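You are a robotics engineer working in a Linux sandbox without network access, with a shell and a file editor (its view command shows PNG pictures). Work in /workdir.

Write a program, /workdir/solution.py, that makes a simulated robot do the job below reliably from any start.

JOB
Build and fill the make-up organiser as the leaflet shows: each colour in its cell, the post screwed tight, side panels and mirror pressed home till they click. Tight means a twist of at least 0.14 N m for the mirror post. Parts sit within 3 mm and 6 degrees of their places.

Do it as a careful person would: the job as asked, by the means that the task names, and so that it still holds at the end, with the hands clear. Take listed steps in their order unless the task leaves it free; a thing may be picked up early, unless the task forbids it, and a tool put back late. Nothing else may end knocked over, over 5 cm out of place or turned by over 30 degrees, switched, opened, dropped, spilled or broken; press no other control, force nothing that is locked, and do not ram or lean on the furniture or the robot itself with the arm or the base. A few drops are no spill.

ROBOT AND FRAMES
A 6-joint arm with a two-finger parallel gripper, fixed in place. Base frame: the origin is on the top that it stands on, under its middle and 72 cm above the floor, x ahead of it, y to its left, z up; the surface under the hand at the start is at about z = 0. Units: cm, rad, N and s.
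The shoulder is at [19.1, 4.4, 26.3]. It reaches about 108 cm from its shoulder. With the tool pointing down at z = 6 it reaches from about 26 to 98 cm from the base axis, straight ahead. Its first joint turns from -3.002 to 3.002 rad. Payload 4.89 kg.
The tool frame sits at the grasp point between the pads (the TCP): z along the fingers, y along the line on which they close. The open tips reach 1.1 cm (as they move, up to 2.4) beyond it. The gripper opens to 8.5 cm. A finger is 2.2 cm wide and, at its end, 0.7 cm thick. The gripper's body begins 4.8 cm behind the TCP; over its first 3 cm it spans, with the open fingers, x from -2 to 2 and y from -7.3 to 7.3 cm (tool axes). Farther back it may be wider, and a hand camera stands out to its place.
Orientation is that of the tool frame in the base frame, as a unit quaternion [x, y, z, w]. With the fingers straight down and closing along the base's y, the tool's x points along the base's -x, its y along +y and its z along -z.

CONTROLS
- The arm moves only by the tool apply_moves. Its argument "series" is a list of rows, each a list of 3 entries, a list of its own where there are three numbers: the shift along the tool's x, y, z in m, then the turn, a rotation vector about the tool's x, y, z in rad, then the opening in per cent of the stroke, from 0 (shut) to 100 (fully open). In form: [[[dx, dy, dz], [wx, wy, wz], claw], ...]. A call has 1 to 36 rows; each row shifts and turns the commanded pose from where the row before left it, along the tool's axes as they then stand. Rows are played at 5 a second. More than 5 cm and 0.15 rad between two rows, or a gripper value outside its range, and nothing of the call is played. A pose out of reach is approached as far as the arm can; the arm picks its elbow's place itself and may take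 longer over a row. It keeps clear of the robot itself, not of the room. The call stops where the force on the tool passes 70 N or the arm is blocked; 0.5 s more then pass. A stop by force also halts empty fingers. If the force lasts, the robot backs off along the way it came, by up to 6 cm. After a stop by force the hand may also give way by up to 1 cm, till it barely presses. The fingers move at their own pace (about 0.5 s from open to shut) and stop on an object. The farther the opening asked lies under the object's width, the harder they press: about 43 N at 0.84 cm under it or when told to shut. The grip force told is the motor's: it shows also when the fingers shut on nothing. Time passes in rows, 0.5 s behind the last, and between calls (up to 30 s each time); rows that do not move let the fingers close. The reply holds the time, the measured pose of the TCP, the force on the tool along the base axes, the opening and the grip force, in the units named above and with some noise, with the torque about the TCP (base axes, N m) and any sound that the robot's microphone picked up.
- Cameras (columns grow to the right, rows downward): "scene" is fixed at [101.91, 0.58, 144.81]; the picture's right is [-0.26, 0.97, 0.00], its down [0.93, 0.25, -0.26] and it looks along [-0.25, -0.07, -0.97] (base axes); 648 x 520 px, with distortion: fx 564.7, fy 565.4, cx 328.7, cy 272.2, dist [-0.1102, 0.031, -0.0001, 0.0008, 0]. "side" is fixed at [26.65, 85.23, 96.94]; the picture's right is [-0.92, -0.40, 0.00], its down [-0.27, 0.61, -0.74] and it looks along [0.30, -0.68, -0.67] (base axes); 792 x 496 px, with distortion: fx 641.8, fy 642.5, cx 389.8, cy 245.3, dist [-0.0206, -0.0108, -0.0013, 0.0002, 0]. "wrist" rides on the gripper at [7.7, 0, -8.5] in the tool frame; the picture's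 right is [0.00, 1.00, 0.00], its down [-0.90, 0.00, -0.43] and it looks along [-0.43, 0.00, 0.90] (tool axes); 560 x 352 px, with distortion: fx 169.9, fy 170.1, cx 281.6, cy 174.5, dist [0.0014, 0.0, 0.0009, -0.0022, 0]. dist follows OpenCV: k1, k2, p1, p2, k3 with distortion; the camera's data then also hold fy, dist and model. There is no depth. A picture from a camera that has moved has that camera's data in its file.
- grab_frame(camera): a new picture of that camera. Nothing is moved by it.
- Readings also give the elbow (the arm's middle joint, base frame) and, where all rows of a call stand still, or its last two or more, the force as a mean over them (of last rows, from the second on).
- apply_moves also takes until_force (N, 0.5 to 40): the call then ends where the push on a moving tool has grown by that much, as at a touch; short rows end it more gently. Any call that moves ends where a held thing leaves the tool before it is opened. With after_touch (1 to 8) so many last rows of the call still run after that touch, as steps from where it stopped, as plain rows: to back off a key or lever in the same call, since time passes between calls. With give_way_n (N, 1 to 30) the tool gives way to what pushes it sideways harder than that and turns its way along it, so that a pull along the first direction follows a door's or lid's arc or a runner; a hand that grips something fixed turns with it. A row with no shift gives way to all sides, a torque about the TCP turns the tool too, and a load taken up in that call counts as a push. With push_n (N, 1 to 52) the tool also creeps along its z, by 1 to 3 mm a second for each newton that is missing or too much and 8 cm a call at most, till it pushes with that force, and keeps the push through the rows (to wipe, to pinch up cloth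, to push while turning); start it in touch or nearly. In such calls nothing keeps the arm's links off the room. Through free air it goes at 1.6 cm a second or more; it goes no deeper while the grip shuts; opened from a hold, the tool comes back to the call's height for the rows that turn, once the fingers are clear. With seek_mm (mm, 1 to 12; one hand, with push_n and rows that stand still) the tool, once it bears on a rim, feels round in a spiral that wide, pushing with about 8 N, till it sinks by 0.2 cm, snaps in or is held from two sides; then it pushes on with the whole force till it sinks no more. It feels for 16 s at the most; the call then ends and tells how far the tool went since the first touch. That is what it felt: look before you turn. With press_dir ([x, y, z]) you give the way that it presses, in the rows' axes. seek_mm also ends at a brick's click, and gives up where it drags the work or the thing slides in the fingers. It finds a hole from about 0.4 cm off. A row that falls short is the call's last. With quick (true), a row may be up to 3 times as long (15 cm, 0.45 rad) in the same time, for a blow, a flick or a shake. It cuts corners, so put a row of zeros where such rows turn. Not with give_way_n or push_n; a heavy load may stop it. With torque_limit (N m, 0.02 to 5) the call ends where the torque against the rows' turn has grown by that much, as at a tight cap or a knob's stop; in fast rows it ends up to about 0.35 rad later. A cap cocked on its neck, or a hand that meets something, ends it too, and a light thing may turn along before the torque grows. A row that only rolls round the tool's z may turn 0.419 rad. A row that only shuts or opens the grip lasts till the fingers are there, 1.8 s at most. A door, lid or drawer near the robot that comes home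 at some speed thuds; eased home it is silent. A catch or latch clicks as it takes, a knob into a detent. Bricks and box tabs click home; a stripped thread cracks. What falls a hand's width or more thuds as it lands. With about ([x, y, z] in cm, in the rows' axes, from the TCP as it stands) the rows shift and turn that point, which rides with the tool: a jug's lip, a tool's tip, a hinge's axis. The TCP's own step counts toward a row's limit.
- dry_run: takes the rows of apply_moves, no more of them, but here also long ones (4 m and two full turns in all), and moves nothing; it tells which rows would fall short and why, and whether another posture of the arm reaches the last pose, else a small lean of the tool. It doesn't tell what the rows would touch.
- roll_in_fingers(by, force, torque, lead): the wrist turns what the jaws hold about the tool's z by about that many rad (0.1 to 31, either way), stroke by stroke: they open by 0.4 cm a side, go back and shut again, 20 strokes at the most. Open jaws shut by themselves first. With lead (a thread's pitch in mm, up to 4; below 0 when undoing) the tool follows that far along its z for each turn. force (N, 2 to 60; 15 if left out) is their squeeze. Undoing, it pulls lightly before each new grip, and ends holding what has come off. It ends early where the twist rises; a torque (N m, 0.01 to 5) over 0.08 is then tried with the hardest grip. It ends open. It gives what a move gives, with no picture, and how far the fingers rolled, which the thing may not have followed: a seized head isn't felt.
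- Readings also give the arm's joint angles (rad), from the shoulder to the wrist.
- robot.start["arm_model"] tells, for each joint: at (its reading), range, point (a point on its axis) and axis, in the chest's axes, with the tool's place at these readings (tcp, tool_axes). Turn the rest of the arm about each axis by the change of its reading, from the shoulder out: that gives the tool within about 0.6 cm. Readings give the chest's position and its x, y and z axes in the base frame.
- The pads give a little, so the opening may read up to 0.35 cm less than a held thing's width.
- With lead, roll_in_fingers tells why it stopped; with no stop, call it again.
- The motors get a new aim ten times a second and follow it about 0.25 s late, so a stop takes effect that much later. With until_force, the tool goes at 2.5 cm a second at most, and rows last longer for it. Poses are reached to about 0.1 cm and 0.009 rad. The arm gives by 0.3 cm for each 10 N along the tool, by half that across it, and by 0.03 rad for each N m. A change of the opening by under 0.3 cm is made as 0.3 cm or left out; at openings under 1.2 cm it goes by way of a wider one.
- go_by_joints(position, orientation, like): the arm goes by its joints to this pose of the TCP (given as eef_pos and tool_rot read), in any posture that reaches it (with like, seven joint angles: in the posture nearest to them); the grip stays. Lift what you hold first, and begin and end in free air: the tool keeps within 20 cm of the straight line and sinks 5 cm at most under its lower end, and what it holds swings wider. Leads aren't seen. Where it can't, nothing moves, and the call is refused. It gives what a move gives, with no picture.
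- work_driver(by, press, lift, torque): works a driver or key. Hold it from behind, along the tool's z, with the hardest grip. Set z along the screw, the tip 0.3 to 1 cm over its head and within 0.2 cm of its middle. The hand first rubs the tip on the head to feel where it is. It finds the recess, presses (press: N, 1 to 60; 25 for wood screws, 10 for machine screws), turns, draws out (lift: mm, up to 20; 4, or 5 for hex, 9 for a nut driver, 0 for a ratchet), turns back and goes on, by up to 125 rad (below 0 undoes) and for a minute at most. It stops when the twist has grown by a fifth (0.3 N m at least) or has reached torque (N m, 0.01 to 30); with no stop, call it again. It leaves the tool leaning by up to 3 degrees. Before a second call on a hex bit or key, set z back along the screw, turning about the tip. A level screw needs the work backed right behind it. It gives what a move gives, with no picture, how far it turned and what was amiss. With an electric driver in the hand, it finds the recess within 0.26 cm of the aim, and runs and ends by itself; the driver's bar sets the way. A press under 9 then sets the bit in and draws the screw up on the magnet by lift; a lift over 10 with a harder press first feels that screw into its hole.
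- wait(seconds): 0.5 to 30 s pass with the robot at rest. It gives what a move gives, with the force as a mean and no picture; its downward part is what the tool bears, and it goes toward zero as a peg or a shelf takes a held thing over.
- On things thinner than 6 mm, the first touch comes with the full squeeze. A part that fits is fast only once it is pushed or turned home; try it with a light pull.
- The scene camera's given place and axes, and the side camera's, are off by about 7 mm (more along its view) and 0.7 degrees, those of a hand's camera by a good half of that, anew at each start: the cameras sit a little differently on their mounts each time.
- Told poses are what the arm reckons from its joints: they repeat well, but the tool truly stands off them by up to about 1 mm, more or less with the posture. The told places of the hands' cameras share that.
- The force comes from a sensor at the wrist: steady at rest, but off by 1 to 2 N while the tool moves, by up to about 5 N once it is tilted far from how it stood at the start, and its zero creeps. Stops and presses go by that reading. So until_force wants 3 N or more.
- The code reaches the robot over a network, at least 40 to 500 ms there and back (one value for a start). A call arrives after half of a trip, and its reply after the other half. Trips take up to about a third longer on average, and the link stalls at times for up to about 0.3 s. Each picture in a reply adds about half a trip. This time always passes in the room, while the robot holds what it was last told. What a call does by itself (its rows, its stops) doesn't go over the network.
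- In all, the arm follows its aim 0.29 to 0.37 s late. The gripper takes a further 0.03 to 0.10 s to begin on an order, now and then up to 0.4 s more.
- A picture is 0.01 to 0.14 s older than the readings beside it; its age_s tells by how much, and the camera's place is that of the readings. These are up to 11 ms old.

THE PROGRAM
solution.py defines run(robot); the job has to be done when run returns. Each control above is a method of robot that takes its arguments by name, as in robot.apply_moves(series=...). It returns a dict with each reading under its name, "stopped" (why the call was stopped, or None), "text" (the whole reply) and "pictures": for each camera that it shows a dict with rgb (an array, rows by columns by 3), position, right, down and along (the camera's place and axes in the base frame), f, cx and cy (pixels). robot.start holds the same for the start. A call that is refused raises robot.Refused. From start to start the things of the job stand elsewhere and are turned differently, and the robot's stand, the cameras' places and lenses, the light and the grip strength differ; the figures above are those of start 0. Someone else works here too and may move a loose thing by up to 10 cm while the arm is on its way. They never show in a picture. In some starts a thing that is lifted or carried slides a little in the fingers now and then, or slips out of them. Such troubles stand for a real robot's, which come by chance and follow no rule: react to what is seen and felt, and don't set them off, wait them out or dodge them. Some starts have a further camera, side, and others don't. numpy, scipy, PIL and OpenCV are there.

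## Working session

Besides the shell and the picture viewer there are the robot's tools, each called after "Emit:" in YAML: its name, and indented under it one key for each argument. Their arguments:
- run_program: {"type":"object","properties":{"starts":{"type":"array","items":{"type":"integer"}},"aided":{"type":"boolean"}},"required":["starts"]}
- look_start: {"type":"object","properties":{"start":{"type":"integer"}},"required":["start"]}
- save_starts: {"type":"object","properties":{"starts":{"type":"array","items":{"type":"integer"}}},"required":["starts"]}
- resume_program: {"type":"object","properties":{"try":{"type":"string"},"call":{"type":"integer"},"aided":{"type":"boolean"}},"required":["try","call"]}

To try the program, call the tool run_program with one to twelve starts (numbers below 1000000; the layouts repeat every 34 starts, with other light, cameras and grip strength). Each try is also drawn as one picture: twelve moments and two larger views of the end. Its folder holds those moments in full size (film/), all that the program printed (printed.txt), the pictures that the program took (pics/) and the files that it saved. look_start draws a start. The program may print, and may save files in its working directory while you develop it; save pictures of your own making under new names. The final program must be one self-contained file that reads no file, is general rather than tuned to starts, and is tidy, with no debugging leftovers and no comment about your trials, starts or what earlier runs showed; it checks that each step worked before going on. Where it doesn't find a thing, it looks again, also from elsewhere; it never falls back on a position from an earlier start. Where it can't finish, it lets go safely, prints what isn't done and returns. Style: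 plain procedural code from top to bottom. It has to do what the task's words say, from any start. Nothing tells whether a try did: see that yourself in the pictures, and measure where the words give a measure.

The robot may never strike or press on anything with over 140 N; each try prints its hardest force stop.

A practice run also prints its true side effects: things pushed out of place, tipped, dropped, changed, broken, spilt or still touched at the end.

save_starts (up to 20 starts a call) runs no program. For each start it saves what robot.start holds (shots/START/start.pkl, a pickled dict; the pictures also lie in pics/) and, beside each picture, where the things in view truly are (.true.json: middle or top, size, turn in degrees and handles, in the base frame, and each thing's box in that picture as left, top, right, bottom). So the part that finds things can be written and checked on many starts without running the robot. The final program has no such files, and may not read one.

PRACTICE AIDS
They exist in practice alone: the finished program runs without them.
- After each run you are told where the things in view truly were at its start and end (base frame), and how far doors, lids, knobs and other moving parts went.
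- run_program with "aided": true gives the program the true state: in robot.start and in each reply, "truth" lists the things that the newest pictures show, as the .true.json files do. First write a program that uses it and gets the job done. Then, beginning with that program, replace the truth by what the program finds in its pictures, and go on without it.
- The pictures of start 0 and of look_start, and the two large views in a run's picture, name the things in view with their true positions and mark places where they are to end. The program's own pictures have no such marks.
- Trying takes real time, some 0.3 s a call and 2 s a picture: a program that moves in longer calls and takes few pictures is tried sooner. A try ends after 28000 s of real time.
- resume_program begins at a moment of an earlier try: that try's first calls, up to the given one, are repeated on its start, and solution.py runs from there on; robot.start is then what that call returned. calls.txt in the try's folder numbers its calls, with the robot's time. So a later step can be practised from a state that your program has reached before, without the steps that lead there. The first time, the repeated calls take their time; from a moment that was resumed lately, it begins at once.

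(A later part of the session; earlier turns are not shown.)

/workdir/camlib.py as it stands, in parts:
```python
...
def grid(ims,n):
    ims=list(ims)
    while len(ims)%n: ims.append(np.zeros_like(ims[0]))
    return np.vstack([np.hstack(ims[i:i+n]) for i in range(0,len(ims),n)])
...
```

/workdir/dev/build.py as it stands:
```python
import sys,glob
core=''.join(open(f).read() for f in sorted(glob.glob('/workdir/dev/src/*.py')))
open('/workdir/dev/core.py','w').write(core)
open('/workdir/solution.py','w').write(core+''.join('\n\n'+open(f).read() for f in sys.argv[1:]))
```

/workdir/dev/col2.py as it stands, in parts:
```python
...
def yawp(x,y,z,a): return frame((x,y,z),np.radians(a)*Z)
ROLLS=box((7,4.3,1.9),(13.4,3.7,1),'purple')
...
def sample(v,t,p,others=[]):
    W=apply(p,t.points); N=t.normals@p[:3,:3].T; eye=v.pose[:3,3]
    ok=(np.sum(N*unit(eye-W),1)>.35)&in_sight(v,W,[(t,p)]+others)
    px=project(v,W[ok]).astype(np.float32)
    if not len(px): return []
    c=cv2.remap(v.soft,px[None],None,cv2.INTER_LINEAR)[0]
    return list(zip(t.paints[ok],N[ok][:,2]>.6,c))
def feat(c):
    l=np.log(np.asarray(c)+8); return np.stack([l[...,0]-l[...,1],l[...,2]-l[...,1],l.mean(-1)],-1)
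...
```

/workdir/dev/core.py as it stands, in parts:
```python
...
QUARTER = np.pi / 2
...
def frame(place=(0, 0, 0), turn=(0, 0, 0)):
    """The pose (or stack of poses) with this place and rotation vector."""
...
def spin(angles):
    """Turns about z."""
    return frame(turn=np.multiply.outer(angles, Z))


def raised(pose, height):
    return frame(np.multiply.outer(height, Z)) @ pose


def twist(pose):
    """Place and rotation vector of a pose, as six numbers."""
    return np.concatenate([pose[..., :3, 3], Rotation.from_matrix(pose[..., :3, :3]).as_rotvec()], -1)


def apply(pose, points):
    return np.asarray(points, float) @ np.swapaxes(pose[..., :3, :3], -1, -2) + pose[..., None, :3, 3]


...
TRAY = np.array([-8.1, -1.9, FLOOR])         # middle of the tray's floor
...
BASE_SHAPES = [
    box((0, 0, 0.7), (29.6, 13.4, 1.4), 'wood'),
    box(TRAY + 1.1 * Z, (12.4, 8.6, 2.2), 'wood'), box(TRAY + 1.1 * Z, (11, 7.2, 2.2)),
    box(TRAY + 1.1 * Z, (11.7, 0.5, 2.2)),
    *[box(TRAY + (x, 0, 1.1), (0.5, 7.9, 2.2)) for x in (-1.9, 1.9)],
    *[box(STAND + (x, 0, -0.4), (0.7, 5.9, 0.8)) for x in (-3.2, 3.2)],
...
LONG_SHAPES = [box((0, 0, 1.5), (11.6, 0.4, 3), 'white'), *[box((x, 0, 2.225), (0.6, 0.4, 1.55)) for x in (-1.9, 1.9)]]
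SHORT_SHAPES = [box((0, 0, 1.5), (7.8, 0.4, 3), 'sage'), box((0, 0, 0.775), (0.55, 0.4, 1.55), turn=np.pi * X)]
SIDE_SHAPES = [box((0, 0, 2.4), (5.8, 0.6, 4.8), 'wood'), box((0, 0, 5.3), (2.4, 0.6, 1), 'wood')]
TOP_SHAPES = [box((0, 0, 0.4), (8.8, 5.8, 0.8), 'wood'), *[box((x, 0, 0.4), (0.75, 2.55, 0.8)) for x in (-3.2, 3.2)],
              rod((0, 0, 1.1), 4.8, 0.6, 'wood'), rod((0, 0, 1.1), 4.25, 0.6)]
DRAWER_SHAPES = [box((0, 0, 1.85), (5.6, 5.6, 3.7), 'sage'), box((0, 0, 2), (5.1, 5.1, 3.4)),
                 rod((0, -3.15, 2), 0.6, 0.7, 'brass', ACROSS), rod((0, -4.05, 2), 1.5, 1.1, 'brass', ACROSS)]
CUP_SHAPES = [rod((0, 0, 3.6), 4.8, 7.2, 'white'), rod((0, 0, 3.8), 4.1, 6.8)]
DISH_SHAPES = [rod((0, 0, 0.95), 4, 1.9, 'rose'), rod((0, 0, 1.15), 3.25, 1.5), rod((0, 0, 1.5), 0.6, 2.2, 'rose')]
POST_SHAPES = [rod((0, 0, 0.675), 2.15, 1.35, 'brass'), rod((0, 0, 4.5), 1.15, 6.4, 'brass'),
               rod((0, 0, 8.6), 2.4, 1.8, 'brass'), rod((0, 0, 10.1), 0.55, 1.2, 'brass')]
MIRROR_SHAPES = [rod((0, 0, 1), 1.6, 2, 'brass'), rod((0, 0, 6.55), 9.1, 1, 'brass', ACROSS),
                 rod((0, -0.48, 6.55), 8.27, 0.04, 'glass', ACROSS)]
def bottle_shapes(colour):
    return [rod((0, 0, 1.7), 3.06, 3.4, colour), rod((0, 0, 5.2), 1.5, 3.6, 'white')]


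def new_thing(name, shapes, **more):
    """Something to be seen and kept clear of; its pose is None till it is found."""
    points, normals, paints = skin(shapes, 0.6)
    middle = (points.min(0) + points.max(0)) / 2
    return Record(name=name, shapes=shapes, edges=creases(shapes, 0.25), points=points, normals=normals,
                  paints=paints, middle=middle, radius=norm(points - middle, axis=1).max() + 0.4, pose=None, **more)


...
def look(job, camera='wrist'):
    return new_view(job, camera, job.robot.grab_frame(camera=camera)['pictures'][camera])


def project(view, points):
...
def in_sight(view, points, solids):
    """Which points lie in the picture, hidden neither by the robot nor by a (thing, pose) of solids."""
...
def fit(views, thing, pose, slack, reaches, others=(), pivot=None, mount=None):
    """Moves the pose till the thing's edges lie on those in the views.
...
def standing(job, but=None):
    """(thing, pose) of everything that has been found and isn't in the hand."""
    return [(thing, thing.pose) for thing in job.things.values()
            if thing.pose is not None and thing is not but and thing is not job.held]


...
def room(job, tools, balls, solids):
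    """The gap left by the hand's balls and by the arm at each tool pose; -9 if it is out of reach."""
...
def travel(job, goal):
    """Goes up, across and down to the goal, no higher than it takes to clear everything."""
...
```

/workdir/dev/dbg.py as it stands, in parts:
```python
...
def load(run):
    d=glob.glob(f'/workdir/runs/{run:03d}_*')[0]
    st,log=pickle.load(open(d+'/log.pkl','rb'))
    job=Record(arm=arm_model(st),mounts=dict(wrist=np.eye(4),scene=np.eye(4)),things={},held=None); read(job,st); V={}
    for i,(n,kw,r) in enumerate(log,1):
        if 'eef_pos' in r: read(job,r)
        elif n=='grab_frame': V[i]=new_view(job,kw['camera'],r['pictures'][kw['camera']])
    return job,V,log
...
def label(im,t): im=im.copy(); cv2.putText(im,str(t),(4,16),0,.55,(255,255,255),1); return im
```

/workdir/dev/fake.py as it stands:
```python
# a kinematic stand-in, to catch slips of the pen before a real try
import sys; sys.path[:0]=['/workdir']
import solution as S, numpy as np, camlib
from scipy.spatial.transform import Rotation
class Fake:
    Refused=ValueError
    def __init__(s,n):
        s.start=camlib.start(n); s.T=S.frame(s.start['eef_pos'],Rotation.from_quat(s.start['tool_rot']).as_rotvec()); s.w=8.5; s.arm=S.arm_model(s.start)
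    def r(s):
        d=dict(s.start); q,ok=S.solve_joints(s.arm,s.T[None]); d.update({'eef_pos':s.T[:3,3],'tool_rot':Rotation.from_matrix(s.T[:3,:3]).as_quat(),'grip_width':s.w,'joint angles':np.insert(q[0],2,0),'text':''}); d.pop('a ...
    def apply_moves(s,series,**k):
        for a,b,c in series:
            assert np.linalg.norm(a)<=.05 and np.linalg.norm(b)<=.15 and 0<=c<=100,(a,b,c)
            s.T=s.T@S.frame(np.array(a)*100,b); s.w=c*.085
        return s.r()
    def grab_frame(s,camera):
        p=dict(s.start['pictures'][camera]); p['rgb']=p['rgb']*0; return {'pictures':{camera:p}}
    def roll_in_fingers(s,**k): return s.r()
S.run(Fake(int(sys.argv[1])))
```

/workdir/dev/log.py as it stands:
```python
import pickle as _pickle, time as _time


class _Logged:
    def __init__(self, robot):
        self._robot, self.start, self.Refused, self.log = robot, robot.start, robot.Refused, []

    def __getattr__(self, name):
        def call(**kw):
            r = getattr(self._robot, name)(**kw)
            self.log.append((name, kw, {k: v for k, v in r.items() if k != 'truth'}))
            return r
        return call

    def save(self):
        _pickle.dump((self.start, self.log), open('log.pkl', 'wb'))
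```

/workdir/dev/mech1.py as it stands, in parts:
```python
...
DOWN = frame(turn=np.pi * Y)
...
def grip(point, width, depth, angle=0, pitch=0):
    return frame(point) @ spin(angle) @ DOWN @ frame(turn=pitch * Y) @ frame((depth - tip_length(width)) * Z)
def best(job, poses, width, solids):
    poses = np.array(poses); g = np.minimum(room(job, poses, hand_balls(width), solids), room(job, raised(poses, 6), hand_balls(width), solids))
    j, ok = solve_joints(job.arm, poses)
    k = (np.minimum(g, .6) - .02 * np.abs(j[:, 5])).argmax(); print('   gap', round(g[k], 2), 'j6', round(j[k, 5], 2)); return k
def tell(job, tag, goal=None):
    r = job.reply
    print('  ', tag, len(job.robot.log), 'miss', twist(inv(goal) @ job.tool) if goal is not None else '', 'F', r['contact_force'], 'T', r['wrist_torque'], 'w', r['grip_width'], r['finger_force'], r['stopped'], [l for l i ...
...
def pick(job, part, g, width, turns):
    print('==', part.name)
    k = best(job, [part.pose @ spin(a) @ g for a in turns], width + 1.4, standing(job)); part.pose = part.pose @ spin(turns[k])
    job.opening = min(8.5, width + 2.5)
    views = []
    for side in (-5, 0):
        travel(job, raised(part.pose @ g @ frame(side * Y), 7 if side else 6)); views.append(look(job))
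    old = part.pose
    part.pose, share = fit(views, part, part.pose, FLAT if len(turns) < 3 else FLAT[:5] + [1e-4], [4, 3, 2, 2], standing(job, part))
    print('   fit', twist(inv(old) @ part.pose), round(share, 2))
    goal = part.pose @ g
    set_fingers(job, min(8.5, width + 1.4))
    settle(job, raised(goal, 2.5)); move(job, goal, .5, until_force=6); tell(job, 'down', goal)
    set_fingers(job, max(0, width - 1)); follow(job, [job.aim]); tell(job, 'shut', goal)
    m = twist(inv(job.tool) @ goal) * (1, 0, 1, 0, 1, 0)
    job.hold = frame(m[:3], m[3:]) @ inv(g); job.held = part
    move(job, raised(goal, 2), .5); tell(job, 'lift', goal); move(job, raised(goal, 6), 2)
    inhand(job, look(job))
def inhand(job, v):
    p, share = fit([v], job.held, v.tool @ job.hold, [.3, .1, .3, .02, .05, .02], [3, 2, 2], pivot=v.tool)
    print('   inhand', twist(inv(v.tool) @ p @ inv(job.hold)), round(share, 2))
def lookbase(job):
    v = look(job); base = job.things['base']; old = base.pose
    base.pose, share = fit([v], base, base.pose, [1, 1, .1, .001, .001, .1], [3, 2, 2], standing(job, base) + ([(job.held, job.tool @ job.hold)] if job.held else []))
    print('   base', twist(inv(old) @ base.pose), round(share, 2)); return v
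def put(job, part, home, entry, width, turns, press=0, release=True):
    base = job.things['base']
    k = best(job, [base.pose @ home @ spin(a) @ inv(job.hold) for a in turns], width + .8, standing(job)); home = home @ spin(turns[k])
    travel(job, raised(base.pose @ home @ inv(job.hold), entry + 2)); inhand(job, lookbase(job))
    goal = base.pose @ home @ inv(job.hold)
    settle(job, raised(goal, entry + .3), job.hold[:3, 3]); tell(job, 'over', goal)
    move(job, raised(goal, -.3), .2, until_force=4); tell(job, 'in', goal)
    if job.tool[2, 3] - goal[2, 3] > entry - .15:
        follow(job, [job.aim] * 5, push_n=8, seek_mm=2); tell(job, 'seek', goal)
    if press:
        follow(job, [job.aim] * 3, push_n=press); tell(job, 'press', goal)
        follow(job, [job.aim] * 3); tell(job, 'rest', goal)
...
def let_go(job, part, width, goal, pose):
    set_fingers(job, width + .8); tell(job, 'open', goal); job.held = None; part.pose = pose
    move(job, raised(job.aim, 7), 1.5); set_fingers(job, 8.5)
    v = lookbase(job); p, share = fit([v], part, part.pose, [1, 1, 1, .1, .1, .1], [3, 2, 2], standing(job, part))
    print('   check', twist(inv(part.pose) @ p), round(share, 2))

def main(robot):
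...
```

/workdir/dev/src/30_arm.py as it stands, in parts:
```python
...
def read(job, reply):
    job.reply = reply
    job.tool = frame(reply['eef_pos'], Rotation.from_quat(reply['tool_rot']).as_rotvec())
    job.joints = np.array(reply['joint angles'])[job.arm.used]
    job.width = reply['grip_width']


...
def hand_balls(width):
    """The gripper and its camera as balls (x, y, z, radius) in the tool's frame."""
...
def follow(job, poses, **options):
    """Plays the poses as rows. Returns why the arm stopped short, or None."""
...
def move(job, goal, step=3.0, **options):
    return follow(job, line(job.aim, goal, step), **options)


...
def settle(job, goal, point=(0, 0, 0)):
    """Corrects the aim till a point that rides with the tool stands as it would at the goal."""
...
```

```bash
cd /workdir/dev; cat > col3.py <<'E'
from col2 import *
job,V,log=load(8)
mounts,B=pickle.load(open('/tmp/cal8.pkl','rb')); job.mounts.update(mounts)
for v in V.values(): v.pose=v.told@mounts['wrist']
T={}
for name, shapes, pose in [('base', BASE_SHAPES+[ROLLS], B), ('long', LONG_SHAPES, yawp(75.036, -40.675, .87, 133.3)), ('short1', SHORT_SHAPES, yawp(86.346, -41.696, .87, -136.7)), ('short2', SHORT_SHAPES, yawp(74.653, -29.351, .87, -136.7)),
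            ('side1', SIDE_SHAPES, yawp(46.627, 3.543, .87, 45)), ('side2', SIDE_SHAPES, yawp(43.08, 7.07, .87, 45)), ('top', TOP_SHAPES, yawp(52.3, 13.3, 1.67, 114)), ('drawer', DRAWER_SHAPES, yawp(40.3, 23.5, .87, -70) @ frame((0, .9, 0))),
            ('cup', CUP_SHAPES, yawp(32.2, 14.5, .87, 0)), ('dish', DISH_SHAPES, yawp(39.059, 11.119, .87, 0)), ('post', POST_SHAPES, yawp(39.209, -3.152, .87, 0)), ('mirror', MIRROR_SHAPES, B @ yawp(35.5, 7.5, .87, 0))] + [
            (c, bottle_shapes(c), yawp(x, y, .87, 0)) for c, x, y in [('blue', 78.4, -33.3), ('pink', 82.6, -37.7), ('yellow', 82.8, -25.5), ('orange', 85.5, -19.9), ('red', 90.3, -26.2), ('teal', 97.3, -33.8)]]:
    T[name]=new_thing(name,shapes); T[name].pose=pose
K=[k for k in V if k<150]
print(K)
ref=np.median([c for k in K[:4] for p,u,c in sample(V[k],T['base'],B) if p=='wood' and u],0); f0=feat(ref); print(ref)
for n,t in T.items():
    ks=sorted(K,key=lambda k:norm(V[k].pose[:3,3]-t.pose[:3,3]))[:6]
    if n in('long','short1','short2','side1','side2'): ks=K[:6]
    oth=[(o,o.pose) for o in T.values() if o is not t]
    t.pose,sh=fit([V[k] for k in ks],t,t.pose,[1,1,.3,.01,.01,.1],[5,3,2,2],oth)
    d=collections.defaultdict(list)
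    for k in ks:
        for p,u,c in sample(V[k],t,t.pose,oth): d[p,bool(u)].append(c)
    for k,c in d.items():
        if len(c)>5: a=feat(c)-f0; print(n,round(sh,2),k,len(a),np.median(a,0).round(2),np.percentile(a,10,axis=0).round(2),np.percentile(a,90,axis=0).round(2))
for name,pts in dict(mat=[(x,y,0) for x in np.arange(-12,12.) for y in (10,11,12,13,-13,-14)],grey=[(x,y,0) for x in np.arange(-20,20.) for y in (-19,-20)],board=[(x,y,.8) for x in np.arange(-36,-24.) for y in np.arange(-12,0.)]).items():
    for k in K[:6]:
        v=V[k]; W=apply(B,pts); W=W[in_sight(v,W,[(o,o.pose) for o in T.values()])]
        if len(W)>10:
            a=feat(cv2.remap(v.soft,project(v,W).astype(np.float32)[None],None,cv2.INTER_LINEAR)[0])-f0; print(name,k,np.median(a,0).round(2),np.percentile(a,10,axis=0).round(2),np.percentile(a,90,axis=0).round(2))
save('/tmp/a.png',grid([label(np.clip(V[k].soft,0,255).astype(np.uint8),k) for k in [K[0],K[2],K[3],K[4],K[-2],K[-1],539,560,577]],3))
E
python col3.py
```

```text
[2, 4, 6, 8, 10, 12, 29, 31, 46, 48, 50, 64, 66, 81, 83, 85, 102, 104, 119, 121, 123, 140, 142]
[150.858 126.097  86.808]
base 0.74 ('wood', True) 6702 [ 0.    0.   -0.06] [-0.03 -0.07 -0.61] [0.05 0.1  0.23]
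base 0.74 ('wood', False) 877 [ 0.09 -0.17 -0.69] [ 0.03 -0.27 -1.08] [ 0.13 -0.05 -0.36]
base 0.74 ('brass', True) 120 [ 0.12 -0.4  -0.67] [ 0.09 -0.58 -0.98] [ 0.17 -0.27 -0.45]
base 0.74 ('brass', False) 33 [ 0.14 -0.41 -0.96] [ 0.09 -0.64 -1.08] [ 0.19 -0.25 -0.6 ]
base 0.74 ('purple', True) 591 [ 0.07  0.4  -0.53] [-0.02  0.13 -0.91] [ 0.15  0.44 -0.13]
base 0.74 ('purple', False) 58 [ 0.11  0.3  -0.69] [ 0.02  0.06 -0.99] [ 0.14  0.43 -0.47]
long 0.64 ('white', True) 68 [-0.13  0.28  0.44] [-0.14  0.26  0.16] [-0.11  0.3   0.52]
long 0.64 ('white', False) 11 [-0.09  0.22 -0.1 ] [-0.12  0.19 -0.3 ] [-0.07  0.26  0.12]
short1 0.51 ('sage', True) 37 [-0.24  0.19 -0.04] [-0.31  0.16 -0.07] [-0.18  0.21  0.  ]
short1 0.51 ('sage', False) 115 [-0.19  0.09 -0.59] [-0.25  0.02 -0.85] [ 0.05  0.14 -0.23]
short2 0.5 ('sage', True) 132 [-0.26  0.21  0.09] [-0.3   0.17 -0.08] [-0.21  0.25  0.23]
short2 0.5 ('sage', False) 208 [-0.24  0.09 -0.58] [-0.27 -0.11 -0.78] [ 0.14  0.11 -0.23]
side1 0.48 ('wood', True) 8 [ 0.01 -0.02  0.08] [ 0.   -0.03  0.01] [0.02 0.   0.16]
side1 0.48 ('wood', False) 83 [ 0.08 -0.14 -0.46] [ 0.06 -0.17 -0.78] [ 0.12 -0.06 -0.35]
top 0.58 ('wood', True) 172 [-0.    0.    0.11] [-0.03 -0.05 -0.07] [0.02 0.07 0.23]
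top 0.58 ('wood', False) 87 [ 0.06 -0.11 -0.39] [ 0.02 -0.16 -0.64] [ 0.09 -0.03 -0.22]
drawer 0.63 ('sage', False) 302 [-0.32  0.16 -0.52] [-0.39  0.03 -1.03] [-0.17  0.19 -0.23]
drawer 0.63 ('sage', True) 12 [-0.35  0.21 -0.5 ] [-0.37  0.18 -0.9 ] [-0.34  0.22 -0.38]
drawer 0.63 ('brass', False) 40 [ 0.12 -0.52 -1.01] [-0.02 -0.72 -1.29] [ 0.24 -0.25 -0.58]
drawer 0.63 ('brass', True) 36 [-0.06 -0.09 -0.3 ] [-0.1  -0.24 -0.6 ] [0.01 0.01 0.29]
cup 0.84 ('white', True) 118 [-0.15  0.29  0.42] [-0.16  0.29  0.28] [-0.14  0.3   0.52]
cup 0.84 ('white', False) 368 [-0.07  0.23 -0.28] [-0.13  0.11 -0.6 ] [-0.01  0.27  0.11]
dish 0.74 ('rose', True) 207 [0.07 0.27 0.15] [ 0.05  0.25 -0.29] [0.12 0.28 0.3 ]
dish 0.74 ('rose', False) 142 [ 0.17  0.24 -0.47] [ 0.13  0.09 -0.65] [ 0.21  0.26 -0.22]
post 0.48 ('brass', True) 181 [ 0.09 -0.41 -0.63] [ 0.07 -0.5  -0.92] [ 0.14 -0.35 -0.45]
post 0.48 ('brass', False) 20 [ 0.28 -0.82 -0.95] [ 0.15 -0.99 -1.43] [ 0.31 -0.45 -0.84]
mirror 0.5 ('brass', True) 35 [ 0.11 -0.43 -0.76] [ 0.07 -0.58 -0.95] [ 0.22 -0.01 -0.16]
mirror 0.5 ('brass', False) 62 [ 0.23 -0.61 -0.93] [ 0.12 -0.83 -1.16] [ 0.29 -0.5  -0.75]
blue 0.65 ('blue', True) 145 [-0.41  0.85 -0.4 ] [-0.54  0.56 -0.6 ] [-0.13  0.94 -0.24]
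blue 0.65 ('blue', False) 67 [-0.09  0.56 -0.66] [-0.2   0.33 -0.87] [-0.    0.71 -0.52]
blue 0.65 ('white', True) 120 [-0.14  0.3   0.53] [-0.15  0.3   0.49] [-0.14  0.31  0.55]
blue 0.65 ('white', False) 143 [-0.11  0.26  0.08] [-0.2   0.2  -0.26] [-0.01  0.54  0.17]
pink 0.55 ('pink', True) 146 [0.31 0.45 0.11] [ 0.18  0.3  -0.18] [0.36 0.49 0.22]
pink 0.55 ('pink', False) 87 [ 0.37  0.32 -0.36] [ 0.24  0.18 -0.55] [ 0.4   0.4  -0.19]
pink 0.55 ('white', True) 120 [-0.14  0.31  0.49] [-0.15  0.29  0.42] [-0.13  0.31  0.56]
pink 0.55 ('white', False) 135 [-0.05  0.25  0.09] [-0.1   0.18 -0.3 ] [0.21 0.42 0.18]
yellow 0.58 ('yellow', True) 146 [ 0.03 -0.84 -0.16] [ 0.02 -1.   -0.49] [ 0.06 -0.49 -0.06]
yellow 0.58 ('white', True) 103 [-0.14  0.31  0.54] [-0.15  0.3   0.42] [-0.14  0.31  0.58]
yellow 0.58 ('yellow', False) 81 [ 0.15 -0.64 -0.7 ] [ 0.11 -0.78 -0.9 ] [ 0.18 -0.32 -0.44]
yellow 0.58 ('white', False) 107 [-0.03  0.14 -0.16] [-0.08 -0.05 -0.36] [0.01 0.19 0.07]
orange 0.34 ('orange', True) 7 [ 0.4  -0.44 -0.21] [ 0.33 -0.54 -0.36] [ 0.44 -0.21 -0.08]
orange 0.34 ('orange', False) 35 [ 0.44 -0.49 -0.74] [ 0.35 -0.58 -0.92] [ 0.48 -0.19 -0.43]
mat 2 [-0.34  0.19 -0.56] [-0.37  0.17 -0.87] [-0.32  0.22 -0.25]
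mat 4 [-0.36  0.19 -0.55] [-0.38  0.16 -0.73] [-0.34  0.21 -0.12]
mat 6 [-0.36  0.19 -0.37] [-0.39  0.17 -0.83] [-0.33  0.21 -0.19]
mat 8 [-0.35  0.2  -0.4 ] [-0.38  0.17 -0.85] [-0.32  0.21 -0.23]
grey 4 [-0.15  0.29  0.35] [-0.16  0.28  0.27] [-0.15  0.29  0.37]
grey 6 [-0.15  0.29  0.29] [-0.16  0.28  0.22] [-0.15  0.29  0.3 ]
grey 8 [-0.15  0.29  0.26] [-0.16  0.28  0.19] [-0.15  0.29  0.28]
board 2 [ 0.06 -0.01 -0.12] [ 0.04 -0.04 -0.24] [0.09 0.02 0.02]
board 4 [ 0.03  0.04 -0.38] [-0.1  -0.03 -1.46] [ 0.08  0.2  -0.01]
board 6 [ 0.05  0.   -0.19] [-0.09 -0.03 -1.49] [ 0.09  0.2  -0.05]
board 8 [ 0.06 -0.   -0.1 ] [ 0.04 -0.03 -0.29] [ 0.1   0.02 -0.03]
board 10 [ 0.05  0.02 -0.04] [ 0.02 -0.01 -0.16] [0.08 0.06 0.05]
board 12 [ 0.05  0.02 -0.08] [ 0.02 -0.01 -0.17] [0.08 0.07 0.01]
```

View /tmp/a.png

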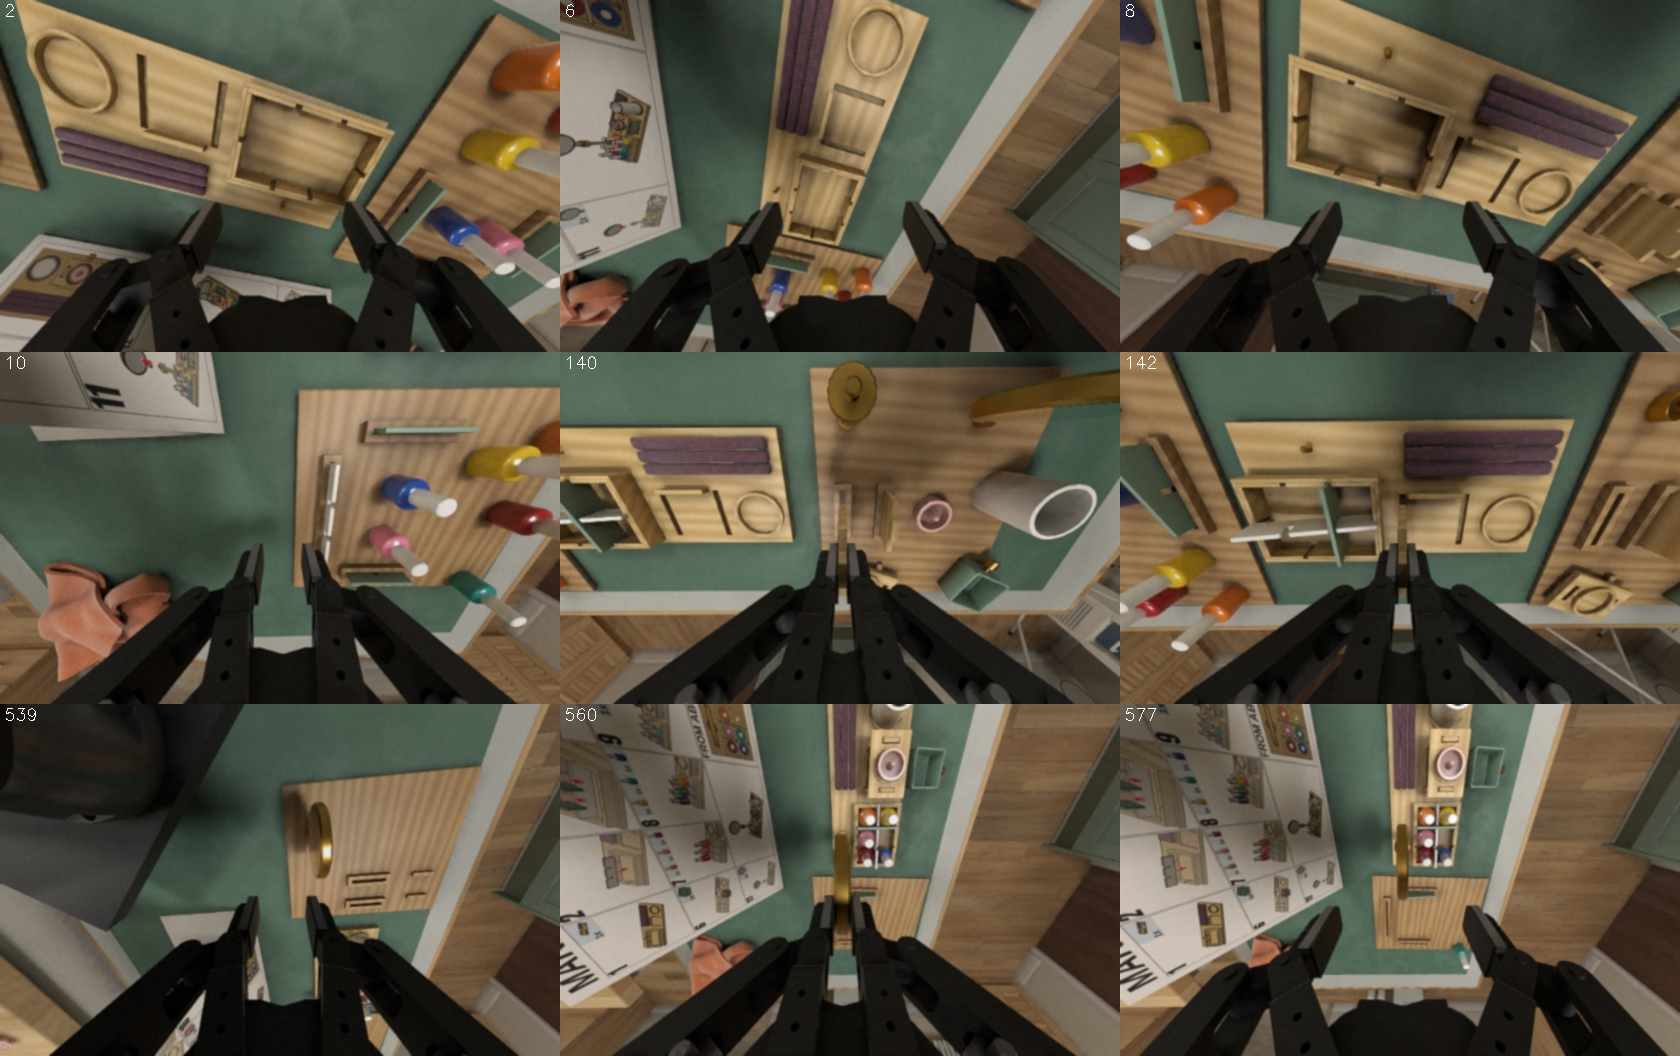

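```bash
cd /workdir/dev; python - <<'E'
s=open('mech1.py').read()
head=s[:s.index("    views = []\n    for a, x, z in")]
head=head.replace("    settle(job, raised(goal, 2.5)); move","    move(job, raised(goal, 2.5)); move")
body='''    views = []
    for a, x, z, p in ((0, -6, 8, 0), (QUARTER, -6, 9, -.5), (np.pi, -6, 8, 0), (np.pi, 2, 10, .5), (-QUARTER, -5, 9, -.5)):
        tool = B @ frame((x, -2, z)) @ spin(a + .3) @ DOWN @ frame(turn=p * Y) @ frame(-3 * X)
        if room(job, tool[None], hand_balls(8.5), standing(job))[0] > .5: travel(job, tool); views.append(look(job))
    base.pose, share = fit(views, base, B, [1, 1, .003, .001, .001, .1], [8, 6, 4, 3, 2, 2], mount=job.mounts['wrist'])
    print(len(views), twist(base.pose), share, twist(job.mounts['wrist']))
    two = [0, np.pi]
    def trials(part, home, entry, width, offs):
        k = best(job, [base.pose @ home @ spin(a) @ inv(job.hold) for a in two], width + .8, standing(job)); home = home @ spin(two[k])
        travel(job, raised(base.pose @ home @ inv(job.hold), entry + 2)); inhand(job, lookbase(job))
        for n, (dx, dy) in enumerate(offs):
            if job.width < .1: print('dropped'); return
            print('-- offset', dx, dy)
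            true = base.pose @ home @ inv(job.hold); goal = base.pose @ home @ frame((dx, dy, 0)) @ inv(job.hold)
            move(job, raised(goal, entry + .3), 1)
            move(job, raised(goal, -.3), .25, until_force=4); tell(job, 'in', true)
            for _ in range(2):
                if job.tool[2, 3] - goal[2, 3] > .3:
                    t = job.reply['time']; follow(job, [job.aim] * 2, push_n=10, seek_mm=4); tell(job, 'seek %.1f' % (job.reply['time'] - t), true); job.aim = job.tool
            if n < len(offs) - 1:
                move(job, raised(job.aim, goal[2, 3] + entry + 1.5 - job.aim[2, 3]), .7); inhand(job, lookbase(job))
        let_go(job, part, width, goal, base.pose @ home)
    pick(job, T['long'], grip((0, 0, 2.2), .4, .8), .4, two)
    trials(T['long'], frame(TRAY), 2.2, .4, [(0, 0), (.12, 0), (-.12, 0), (0, .12), (0, -.12), (.25, -.2), (0, 0)])
    pick(job, T['short2'], grip((1.9, 0, 2.2), .4, .8), .4, two)
    trials(T['short2'], frame(TRAY - 1.9 * X, QUARTER * Z), 3, .4, [(0, 0), (.15, .15), (0, 0)])

def run(robot):
    robot = _Logged(robot)
    try: main(robot)
    finally: robot.save()
'''
open('mech2.py','w').write(head+body)
E
python build.py log.py mech2.py && python fake.py 9 | tail -3 | cut -c1-200; rm -f log.pkl
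```

```text
   base [-0. -0.  0.  0.  0.  0.] 0.0
   inhand [-0. -0. -0.  0. -0. -0.] 0.0
dropped
```

Emit:
run_program:
  starts: [9]
  aided: true

```text
start 9: the program ran to its end; ended at 243 s after 91 calls; force stops 0; side effects: none; picture: runs/009_start9/film.png
truly, at the start (base frame, cm): organiser base middle [60.1, -13.4, 1.8], turned 135.0 degrees; long divider middle [75.1, -40.7, 2.4], turned 133.0 degrees; short divider middle [86.4, -41.7, 2.4], turned -137.0 degrees; short divider middle [74.7, -29.3, 2.4], turned -137.0 degrees; nail varnish bottle middle [90.3, -26.2, 4.4], turned 133.0 degrees; nail varnish bottle middle [82.6, -37.7, 4.4], turned 133.0 degrees; nail varnish bottle middle [85.5, -19.9, 4.4], turned 85.0 degrees; nail varnish bottle middle [78.4, -33.3, 4.4], turned 133.0 degrees; nail varnish bottle middle [97.3, -33.8, 4.4], turned 13.0 degrees; nail varnish bottle middle [82.8, -25.5, 4.4], turned 165.0 degrees; top panel middle [52.3, 13.3, 2.4], turned 114.0 degrees; little drawer middle [40.3, 23.5, 2.8], turned -70.0 degrees; ring dish middle [39.1, 11.1, 2.2], turned 135.0 degrees; brush cup middle [32.2, 14.5, 4.5], turned 135.0 degrees; side panel middle [46.7, 3.5, 3.8], turned 135.0 degrees; side panel middle [43.1, 7.1, 3.8], turned 135.0 degrees
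truly, at the end (base frame, cm): organiser base middle [57.1, -10.6, 1.8], turned 135.0 degrees; long divider middle [70.4, -21.3, 0.2], turned -142.0 degrees; short divider middle [86.3, -41.6, 2.4], turned -137.0 degrees; short divider middle [73.2, -23.6, 0.2], turned -137.0 degrees; nail varnish bottle middle [90.3, -26.2, 4.4], turned 133.0 degrees; nail varnish bottle middle [82.5, -37.6, 4.4], turned 133.0 degrees; nail varnish bottle middle [85.5, -19.8, 4.4], turned 84.0 degrees; nail varnish bottle middle [78.4, -33.2, 4.4], turned 133.0 degrees; nail varnish bottle middle [97.3, -33.7, 4.4], turned 13.0 degrees; nail varnish bottle middle [82.8, -25.4, 4.4], turned 165.0 degrees; top panel middle [52.0, 13.6, 2.4], turned 114.0 degrees; little drawer middle [40.0, 23.8, 2.8], turned -70.0 degrees; ring dish middle [38.8, 11.4, 2.2], turned 135.0 degrees; brush cup middle [31.9, 14.8, 4.5], turned 135.0 degrees; side panel middle [46.3, 3.8, 3.8], turned 135.0 degrees; side panel middle [42.8, 7.4, 3.8], turned 135.0 degrees
 -0.002 -0.006] F [-0.6, 0.5, 1.1] T [-0.05, -0.08, 0.0] w 0.4 29.7 stopped in row 2: it sank and bears again, or is held from two sides; the commanded pose is now the measured one ['mean force: [-0.85, -0.2, 6.82]', 'the tool went since the first touch: [0.33, -0.46, -1.9]', 'stopped in row 2: it sank and bears again, or is held from two sides; the commanded pose is now the measured one'] {'mean force': [-0.85, -0.2, 6.82], "joints allow a turn about the tool's z of": [1.222, -4.712], 'the tool went since the first touch': [0.33, -0.46, -1.9], 'stopped in row 2': 'it sank and bears again, or is held from two sides; the commanded pose is now the measured one'}
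   base [ 0.041 -0.011 -0.003  0.    -0.    -0.002] 0.42
   inhand [-0.105  0.045  0.101 -0.003 -0.009 -0.002] 0.54
-- offset 0 0
   in 86 miss [ 0.046  0.109 -2.647  0.003 -0.002  0.   ] F [-0.5, -0.3, 0.9] T [0.03, -0.1, 0.02] w 0.4 29.1 stopped in row 5: the force on the tool changed by as much as was asked; the commanded pose now lies on the row's line, as far along as the tool got ["stopped in row 5: the force on the tool changed by as much as was asked; the commanded pose now lies on the row's line, as far along as the tool got"] {"joints allow a turn about the tool's z of": [1.222, -4.887], 'stopped in row 5': "the force on the tool changed by as much as was asked; the commanded pose now lies on the row's line, as far along as the tool got"}
   seek 10.9 87 miss [0.17  2.559 1.231 0.    0.09  0.07 ] F [0.3, -0.2, 0.9] T [0.01, -0.01, 0.01] w 0.4 29.4 stopped in row 2: it sank and bears again, or is held from two sides; the commanded pose is now the measured one ['mean force: [1.64, -2.45, 6.39]', 'the tool went since the first touch: [1.84, -1.65, -3.82]', 'stopped in row 2: it sank and bears again, or is held from two sides; the commanded pose is now the measured one'] {'mean force': [1.64, -2.45, 6.39], "joints allow a turn about the tool's z of": [1.047, -4.887], 'the tool went since the first touch': [1.84, -1.65, -3.82], 'stopped in row 2': 'it sank and bears again, or is held from two sides; the commanded pose is now the measured one'}
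   open 88 miss [0.163 2.566 1.221 0.    0.09  0.07 ] F [0.3, -0.1, 0.5] T [0.02, 0.04, 0.01] w 1.2 0.2 None ['mean force: [0.07, -0.19, 0.74]'] {'mean force': [0.07, -0.19, 0.74], "joints allow a turn about the tool's z of": [1.047, -4.887]}
   base [ 0.034  0.017  0.036 -0.    -0.     0.   ] 0.36
   check [-0.078  0.341  0.166  0.119 -0.015  0.006] 0.59
```

```bash
cd /workdir; sed -e 's/ \[["'"'"'].*$//' -e 's/; the commanded.*$//' -e 's/ {.*$//' runs/009_start9/printed.txt | cut -c1-230; grep -o "went since the first touch': [^]]*]" runs/009_start9/printed.txt
```

```text
4 [ 60.089 -13.432  -0.002  -0.001  -0.001   2.356] 0.78904164 [ 0.089  0.231  0.125 -0.004 -0.007  0.005]
== long
   gap 0.7 j6 0.11
   fit [ 0.024  0.011 -0.017  0.     0.     0.001] 0.68
   down 15 miss [-0.052  0.019 -0.077  0.    -0.     0.001] F [-0.8, 0.2, 0.7] T [-0.03, -0.11, 0.01] w 1.76 0.0 None []
   shut 17 miss [-0.052  0.019 -0.087  0.    -0.     0.001] F [-0.2, 0.3, 0.7] T [-0.04, -0.06, 0.03] w 0.4 28.5 None
   lift 18 miss [-0.002  0.025 -2.067  0.    -0.     0.001] F [-1.0, 0.2, -0.6] T [-0.03, -0.14, 0.01] w 0.4 28.7 None []
   inhand [-0.039 -0.027  0.037 -0.001 -0.008 -0.001] 0.74
   gap 1.48 j6 0.29
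   base [-0.025 -0.015 -0.022  0.    -0.    -0.001] 0.89
   inhand [-0.123 -0.032  0.212  0.006  0.004  0.   ] 0.74
-- offset 0 0
   in 24 miss [-0.009  0.07   0.036  0.002 -0.002  0.002] F [-0.6, 0.5, 1.1] T [-0.05, -0.06, 0.01] w 0.4 29.1 stopped in row 12: the force on the tool changed by as much as was asked
   base [ 0.006 -0.017  0.01   0.    -0.    -0.   ] 0.87
   inhand [-0.042 -0.018  0.074  0.004 -0.008  0.001] 0.67
-- offset 0.12 0
   in 28 miss [-0.05   0.005 -1.995  0.001  0.     0.002] F [-0.9, 0.7, 1.2] T [0.06, -0.08, 0.03] w 0.4 29.2 stopped in row 5: the force on the tool changed by as much as was asked
   seek 3.8 29 miss [-0.029 -0.018  0.065 -0.003 -0.    -0.001] F [-0.5, -0.6, 2.7] T [0.14, 0.07, 0.03] w 0.4 28.9 stopped in row 2: it sank and bears again, or is held from two sides
   base [-0.012  0.018 -0.007  0.    -0.    -0.   ] 0.89
   inhand [-0.027 -0.029  0.055  0.007 -0.01   0.001] 0.69
-- offset -0.12 0
   in 33 miss [ 0.083 -0.011  0.027 -0.002 -0.001  0.   ] F [-0.1, 0.0, 1.2] T [-0.02, -0.06, 0.02] w 0.4 29.0 stopped in row 12: the force on the tool changed by as much as was asked
   base [ 0.039 -0.013 -0.022  0.    -0.     0.001] 0.88
   inhand [-0.027 -0.014  0.144  0.009 -0.005 -0.002] 0.74
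-- offset 0 0.12
   in 37 miss [ 0.029  0.083  0.005 -0.004 -0.    -0.001] F [-0.9, 0.7, 1.0] T [-0.13, -0.09, 0.03] w 0.4 29.4 stopped in row 12: the force on the tool changed by as much as was asked
   base [ 0.008 -0.01  -0.002  0.    -0.     0.   ] 0.88
   inhand [-0.033 -0.017  0.102  0.006 -0.007  0.   ] 0.73
-- offset 0 -0.12
   in 41 miss [ 0.013 -0.035 -2.037  0.004 -0.003 -0.   ] F [-0.7, -0.3, -0.2] T [0.05, -0.1, 0.01] w 0.4 28.9 stopped in row 5: the force on the tool changed by as much as was asked
   seek 19.3 42 miss [-0.058 -0.263  0.113  0.011  0.004  0.01 ] F [2.9, -1.1, 5.2] T [0.18, -0.1, -0.35] w 0.4 29.5 None
   base [ 0.001  0.139 -0.011  0.    -0.    -0.018] 0.54
   inhand [-0.063 -0.018  0.086  0.002 -0.003  0.   ] 0.82
-- offset 0.25 -0.2
   in 46 miss [-0.276 -0.244 -2.06   0.001 -0.005 -0.01 ] F [-0.6, -0.2, 1.4] T [0.02, -0.16, 0.02] w 0.4 28.9 stopped in row 3: the force on the tool changed by as much as was asked
   seek 14.6 47 miss [-0.576 -0.394 -1.47  -0.006 -0.045 -0.083] F [-1.1, 0.5, 1.7] T [0.05, -0.12, 0.02] w 0.4 29.7 stopped in row 2: it sank and bears again, or is held from two sides
   seek 13.7 48 miss [-0.099 -0.199 -0.87  -0.004 -0.098 -0.037] F [-1.0, -0.1, 0.8] T [-0.01, -0.09, 0.0] w 0.4 29.6 stopped in row 2: it sank and bears again, or is held from two sides
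   base [-0.013 -0.08   0.024  0.     0.    -0.002] 0.61
   inhand [-0.106 -0.041  0.004  0.004 -0.012 -0.001] 0.7
-- offset 0 0
   in 52 miss [ 0.008  0.03  -1.306 -0.003 -0.003 -0.003] F [-0.7, 0.7, 1.3] T [-0.07, -0.06, 0.01] w 0.4 29.2 stopped in row 7: the force on the tool changed by as much as was asked
   seek 17.3 53 miss [-0.014 -0.323 -0.706  0.007  0.006 -0.063] F [-0.6, -4.7, 5.4] T [0.05, 0.25, 0.21] w 0.4 29.1 None
   seek 12.9 54 miss [-0.491 -1.155 -0.756  0.001 -0.    -0.02 ] F [1.4, -2.8, 7.4] T [0.16, 0.01, -0.01] w 0.4 29.4 None
   open 55 miss [-0.47  -1.162 -0.746  0.001 -0.    -0.02 ] F [-0.7, -0.5, 0.3] T [0.07, -0.07, 0.0] w 1.2 0.1 None
   base [ 0.002  0.173 -0.002  0.    -0.     0.002] 0.22
   check [-0.172 -0.036 -0.438  0.009  0.016  0.007] 0.13
== short2
   gap 0.39 j6 1.78
   fit [-0.015 -0.004 -0.011  0.     0.    -0.001] 0.66
   down 65 miss [-0.052 -0.144  0.299  0.001  0.003 -0.004] F [-1.1, 0.5, 4.2] T [-0.01, -0.03, 0.0] w 1.76 0.0 None []
   shut 67 miss [-0.043 -0.081  0.279 -0.003  0.001 -0.004] F [-0.2, -2.1, 4.8] T [-0.11, -0.09, 0.01] w 0.4 28.9 None
   lift 68 miss [-0.018 -0.166 -1.571  0.001  0.003 -0.004] F [-0.1, -0.5, -0.5] T [0.1, 0.02, -0.01] w 0.4 29.7 None []
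   inhand [-0.079  0.028  0.011 -0.012  0.012  0.005] 0.74
   gap 0.53 j6 1.83
   base [-0.068 -0.026 -0.013 -0.    -0.     0.014] 0.44
   inhand [-0.091  0.019  0.077 -0.011  0.002  0.01 ] 0.73
-- offset 0 0
   in 74 miss [-0.04   0.253 -2.021 -0.019  0.002  0.008] F [-0.6, -0.3, 0.0] T [0.04, -0.08, -0.01] w 0.4 29.2 stopped in row 8: the force on the tool changed by as much as was asked
   seek 14.5 75 miss [ 0.061  1.074 -0.561 -0.012  0.    -0.007] F [-0.4, 0.0, 0.9] T [0.0, -0.05, 0.0] w 0.4 29.2 stopped in row 2: it sank and bears again, or is held from two sides
   seek 8.3 76 miss [ 0.187  1.597  1.369 -0.006 -0.004 -0.007] F [-1.0, -0.2, 1.6] T [0.03, -0.11, 0.02] w 0.4 29.6 stopped in row 2: it sank and bears again, or is held from two sides
   base [-0.088 -0.037 -0.008 -0.    -0.     0.005] 0.4
   inhand [-0.094  0.07   0.081 -0.     0.004 -0.003] 0.52
-- offset 0.15 0.15
   in 80 miss [-0.132  0.228 -1.1    0.001  0.001 -0.   ] F [0.4, 0.1, 1.8] T [-0.03, -0.01, -0.02] w 0.4 29.1 stopped in row 11: the force on the tool changed by as much as was asked
   seek 9.7 81 miss [-0.267  0.928 -0.521  0.009  0.002  0.011] F [-0.7, -0.2, 1.0] T [0.07, -0.09, 0.01] w 0.4 29.7 stopped in row 2: it sank and bears again, or is held from two sides
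   seek 9.1 82 miss [-0.355  1.481  1.369  0.004 -0.002 -0.006] F [-0.6, 0.5, 1.1] T [-0.05, -0.08, 0.0] w 0.4 29.7 stopped in row 2: it sank and bears again, or is held from two sides
   base [ 0.041 -0.011 -0.003  0.    -0.    -0.002] 0.42
   inhand [-0.105  0.045  0.101 -0.003 -0.009 -0.002] 0.54
-- offset 0 0
   in 86 miss [ 0.046  0.109 -2.647  0.003 -0.002  0.   ] F [-0.5, -0.3, 0.9] T [0.03, -0.1, 0.02] w 0.4 29.1 stopped in row 5: the force on the tool changed by as much as was asked
   seek 10.9 87 miss [0.17  2.559 1.231 0.    0.09  0.07 ] F [0.3, -0.2, 0.9] T [0.01, -0.01, 0.01] w 0.4 29.4 stopped in row 2: it sank and bears again, or is held from two sides
   open 88 miss [0.163 2.566 1.221 0.    0.09  0.07 ] F [0.3, -0.1, 0.5] T [0.02, 0.04, 0.01] w 1.2 0.2 None
   base [ 0.034  0.017  0.036 -0.    -0.     0.   ] 0.36
   check [-0.078  0.341  0.166  0.119 -0.015  0.006] 0.59
went since the first touch': [0.0, 0.01, -2.0]
went since the first touch': [-0.09, -0.22, -0.08]
went since the first touch': [0.14, -0.36, -0.53]
went since the first touch': [-0.17, 0.49, -0.56]
went since the first touch': [-0.24, -0.28, -0.55]
went since the first touch': [-0.25, -0.92, 0.02]
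went since the first touch': [0.58, -0.43, -0.57]
went since the first touch': [0.46, -0.32, -1.91]
went since the first touch': [0.39, -0.6, -0.57]
went since the first touch': [0.33, -0.46, -1.9]
went since the first touch': [1.84, -1.65, -3.82]
```

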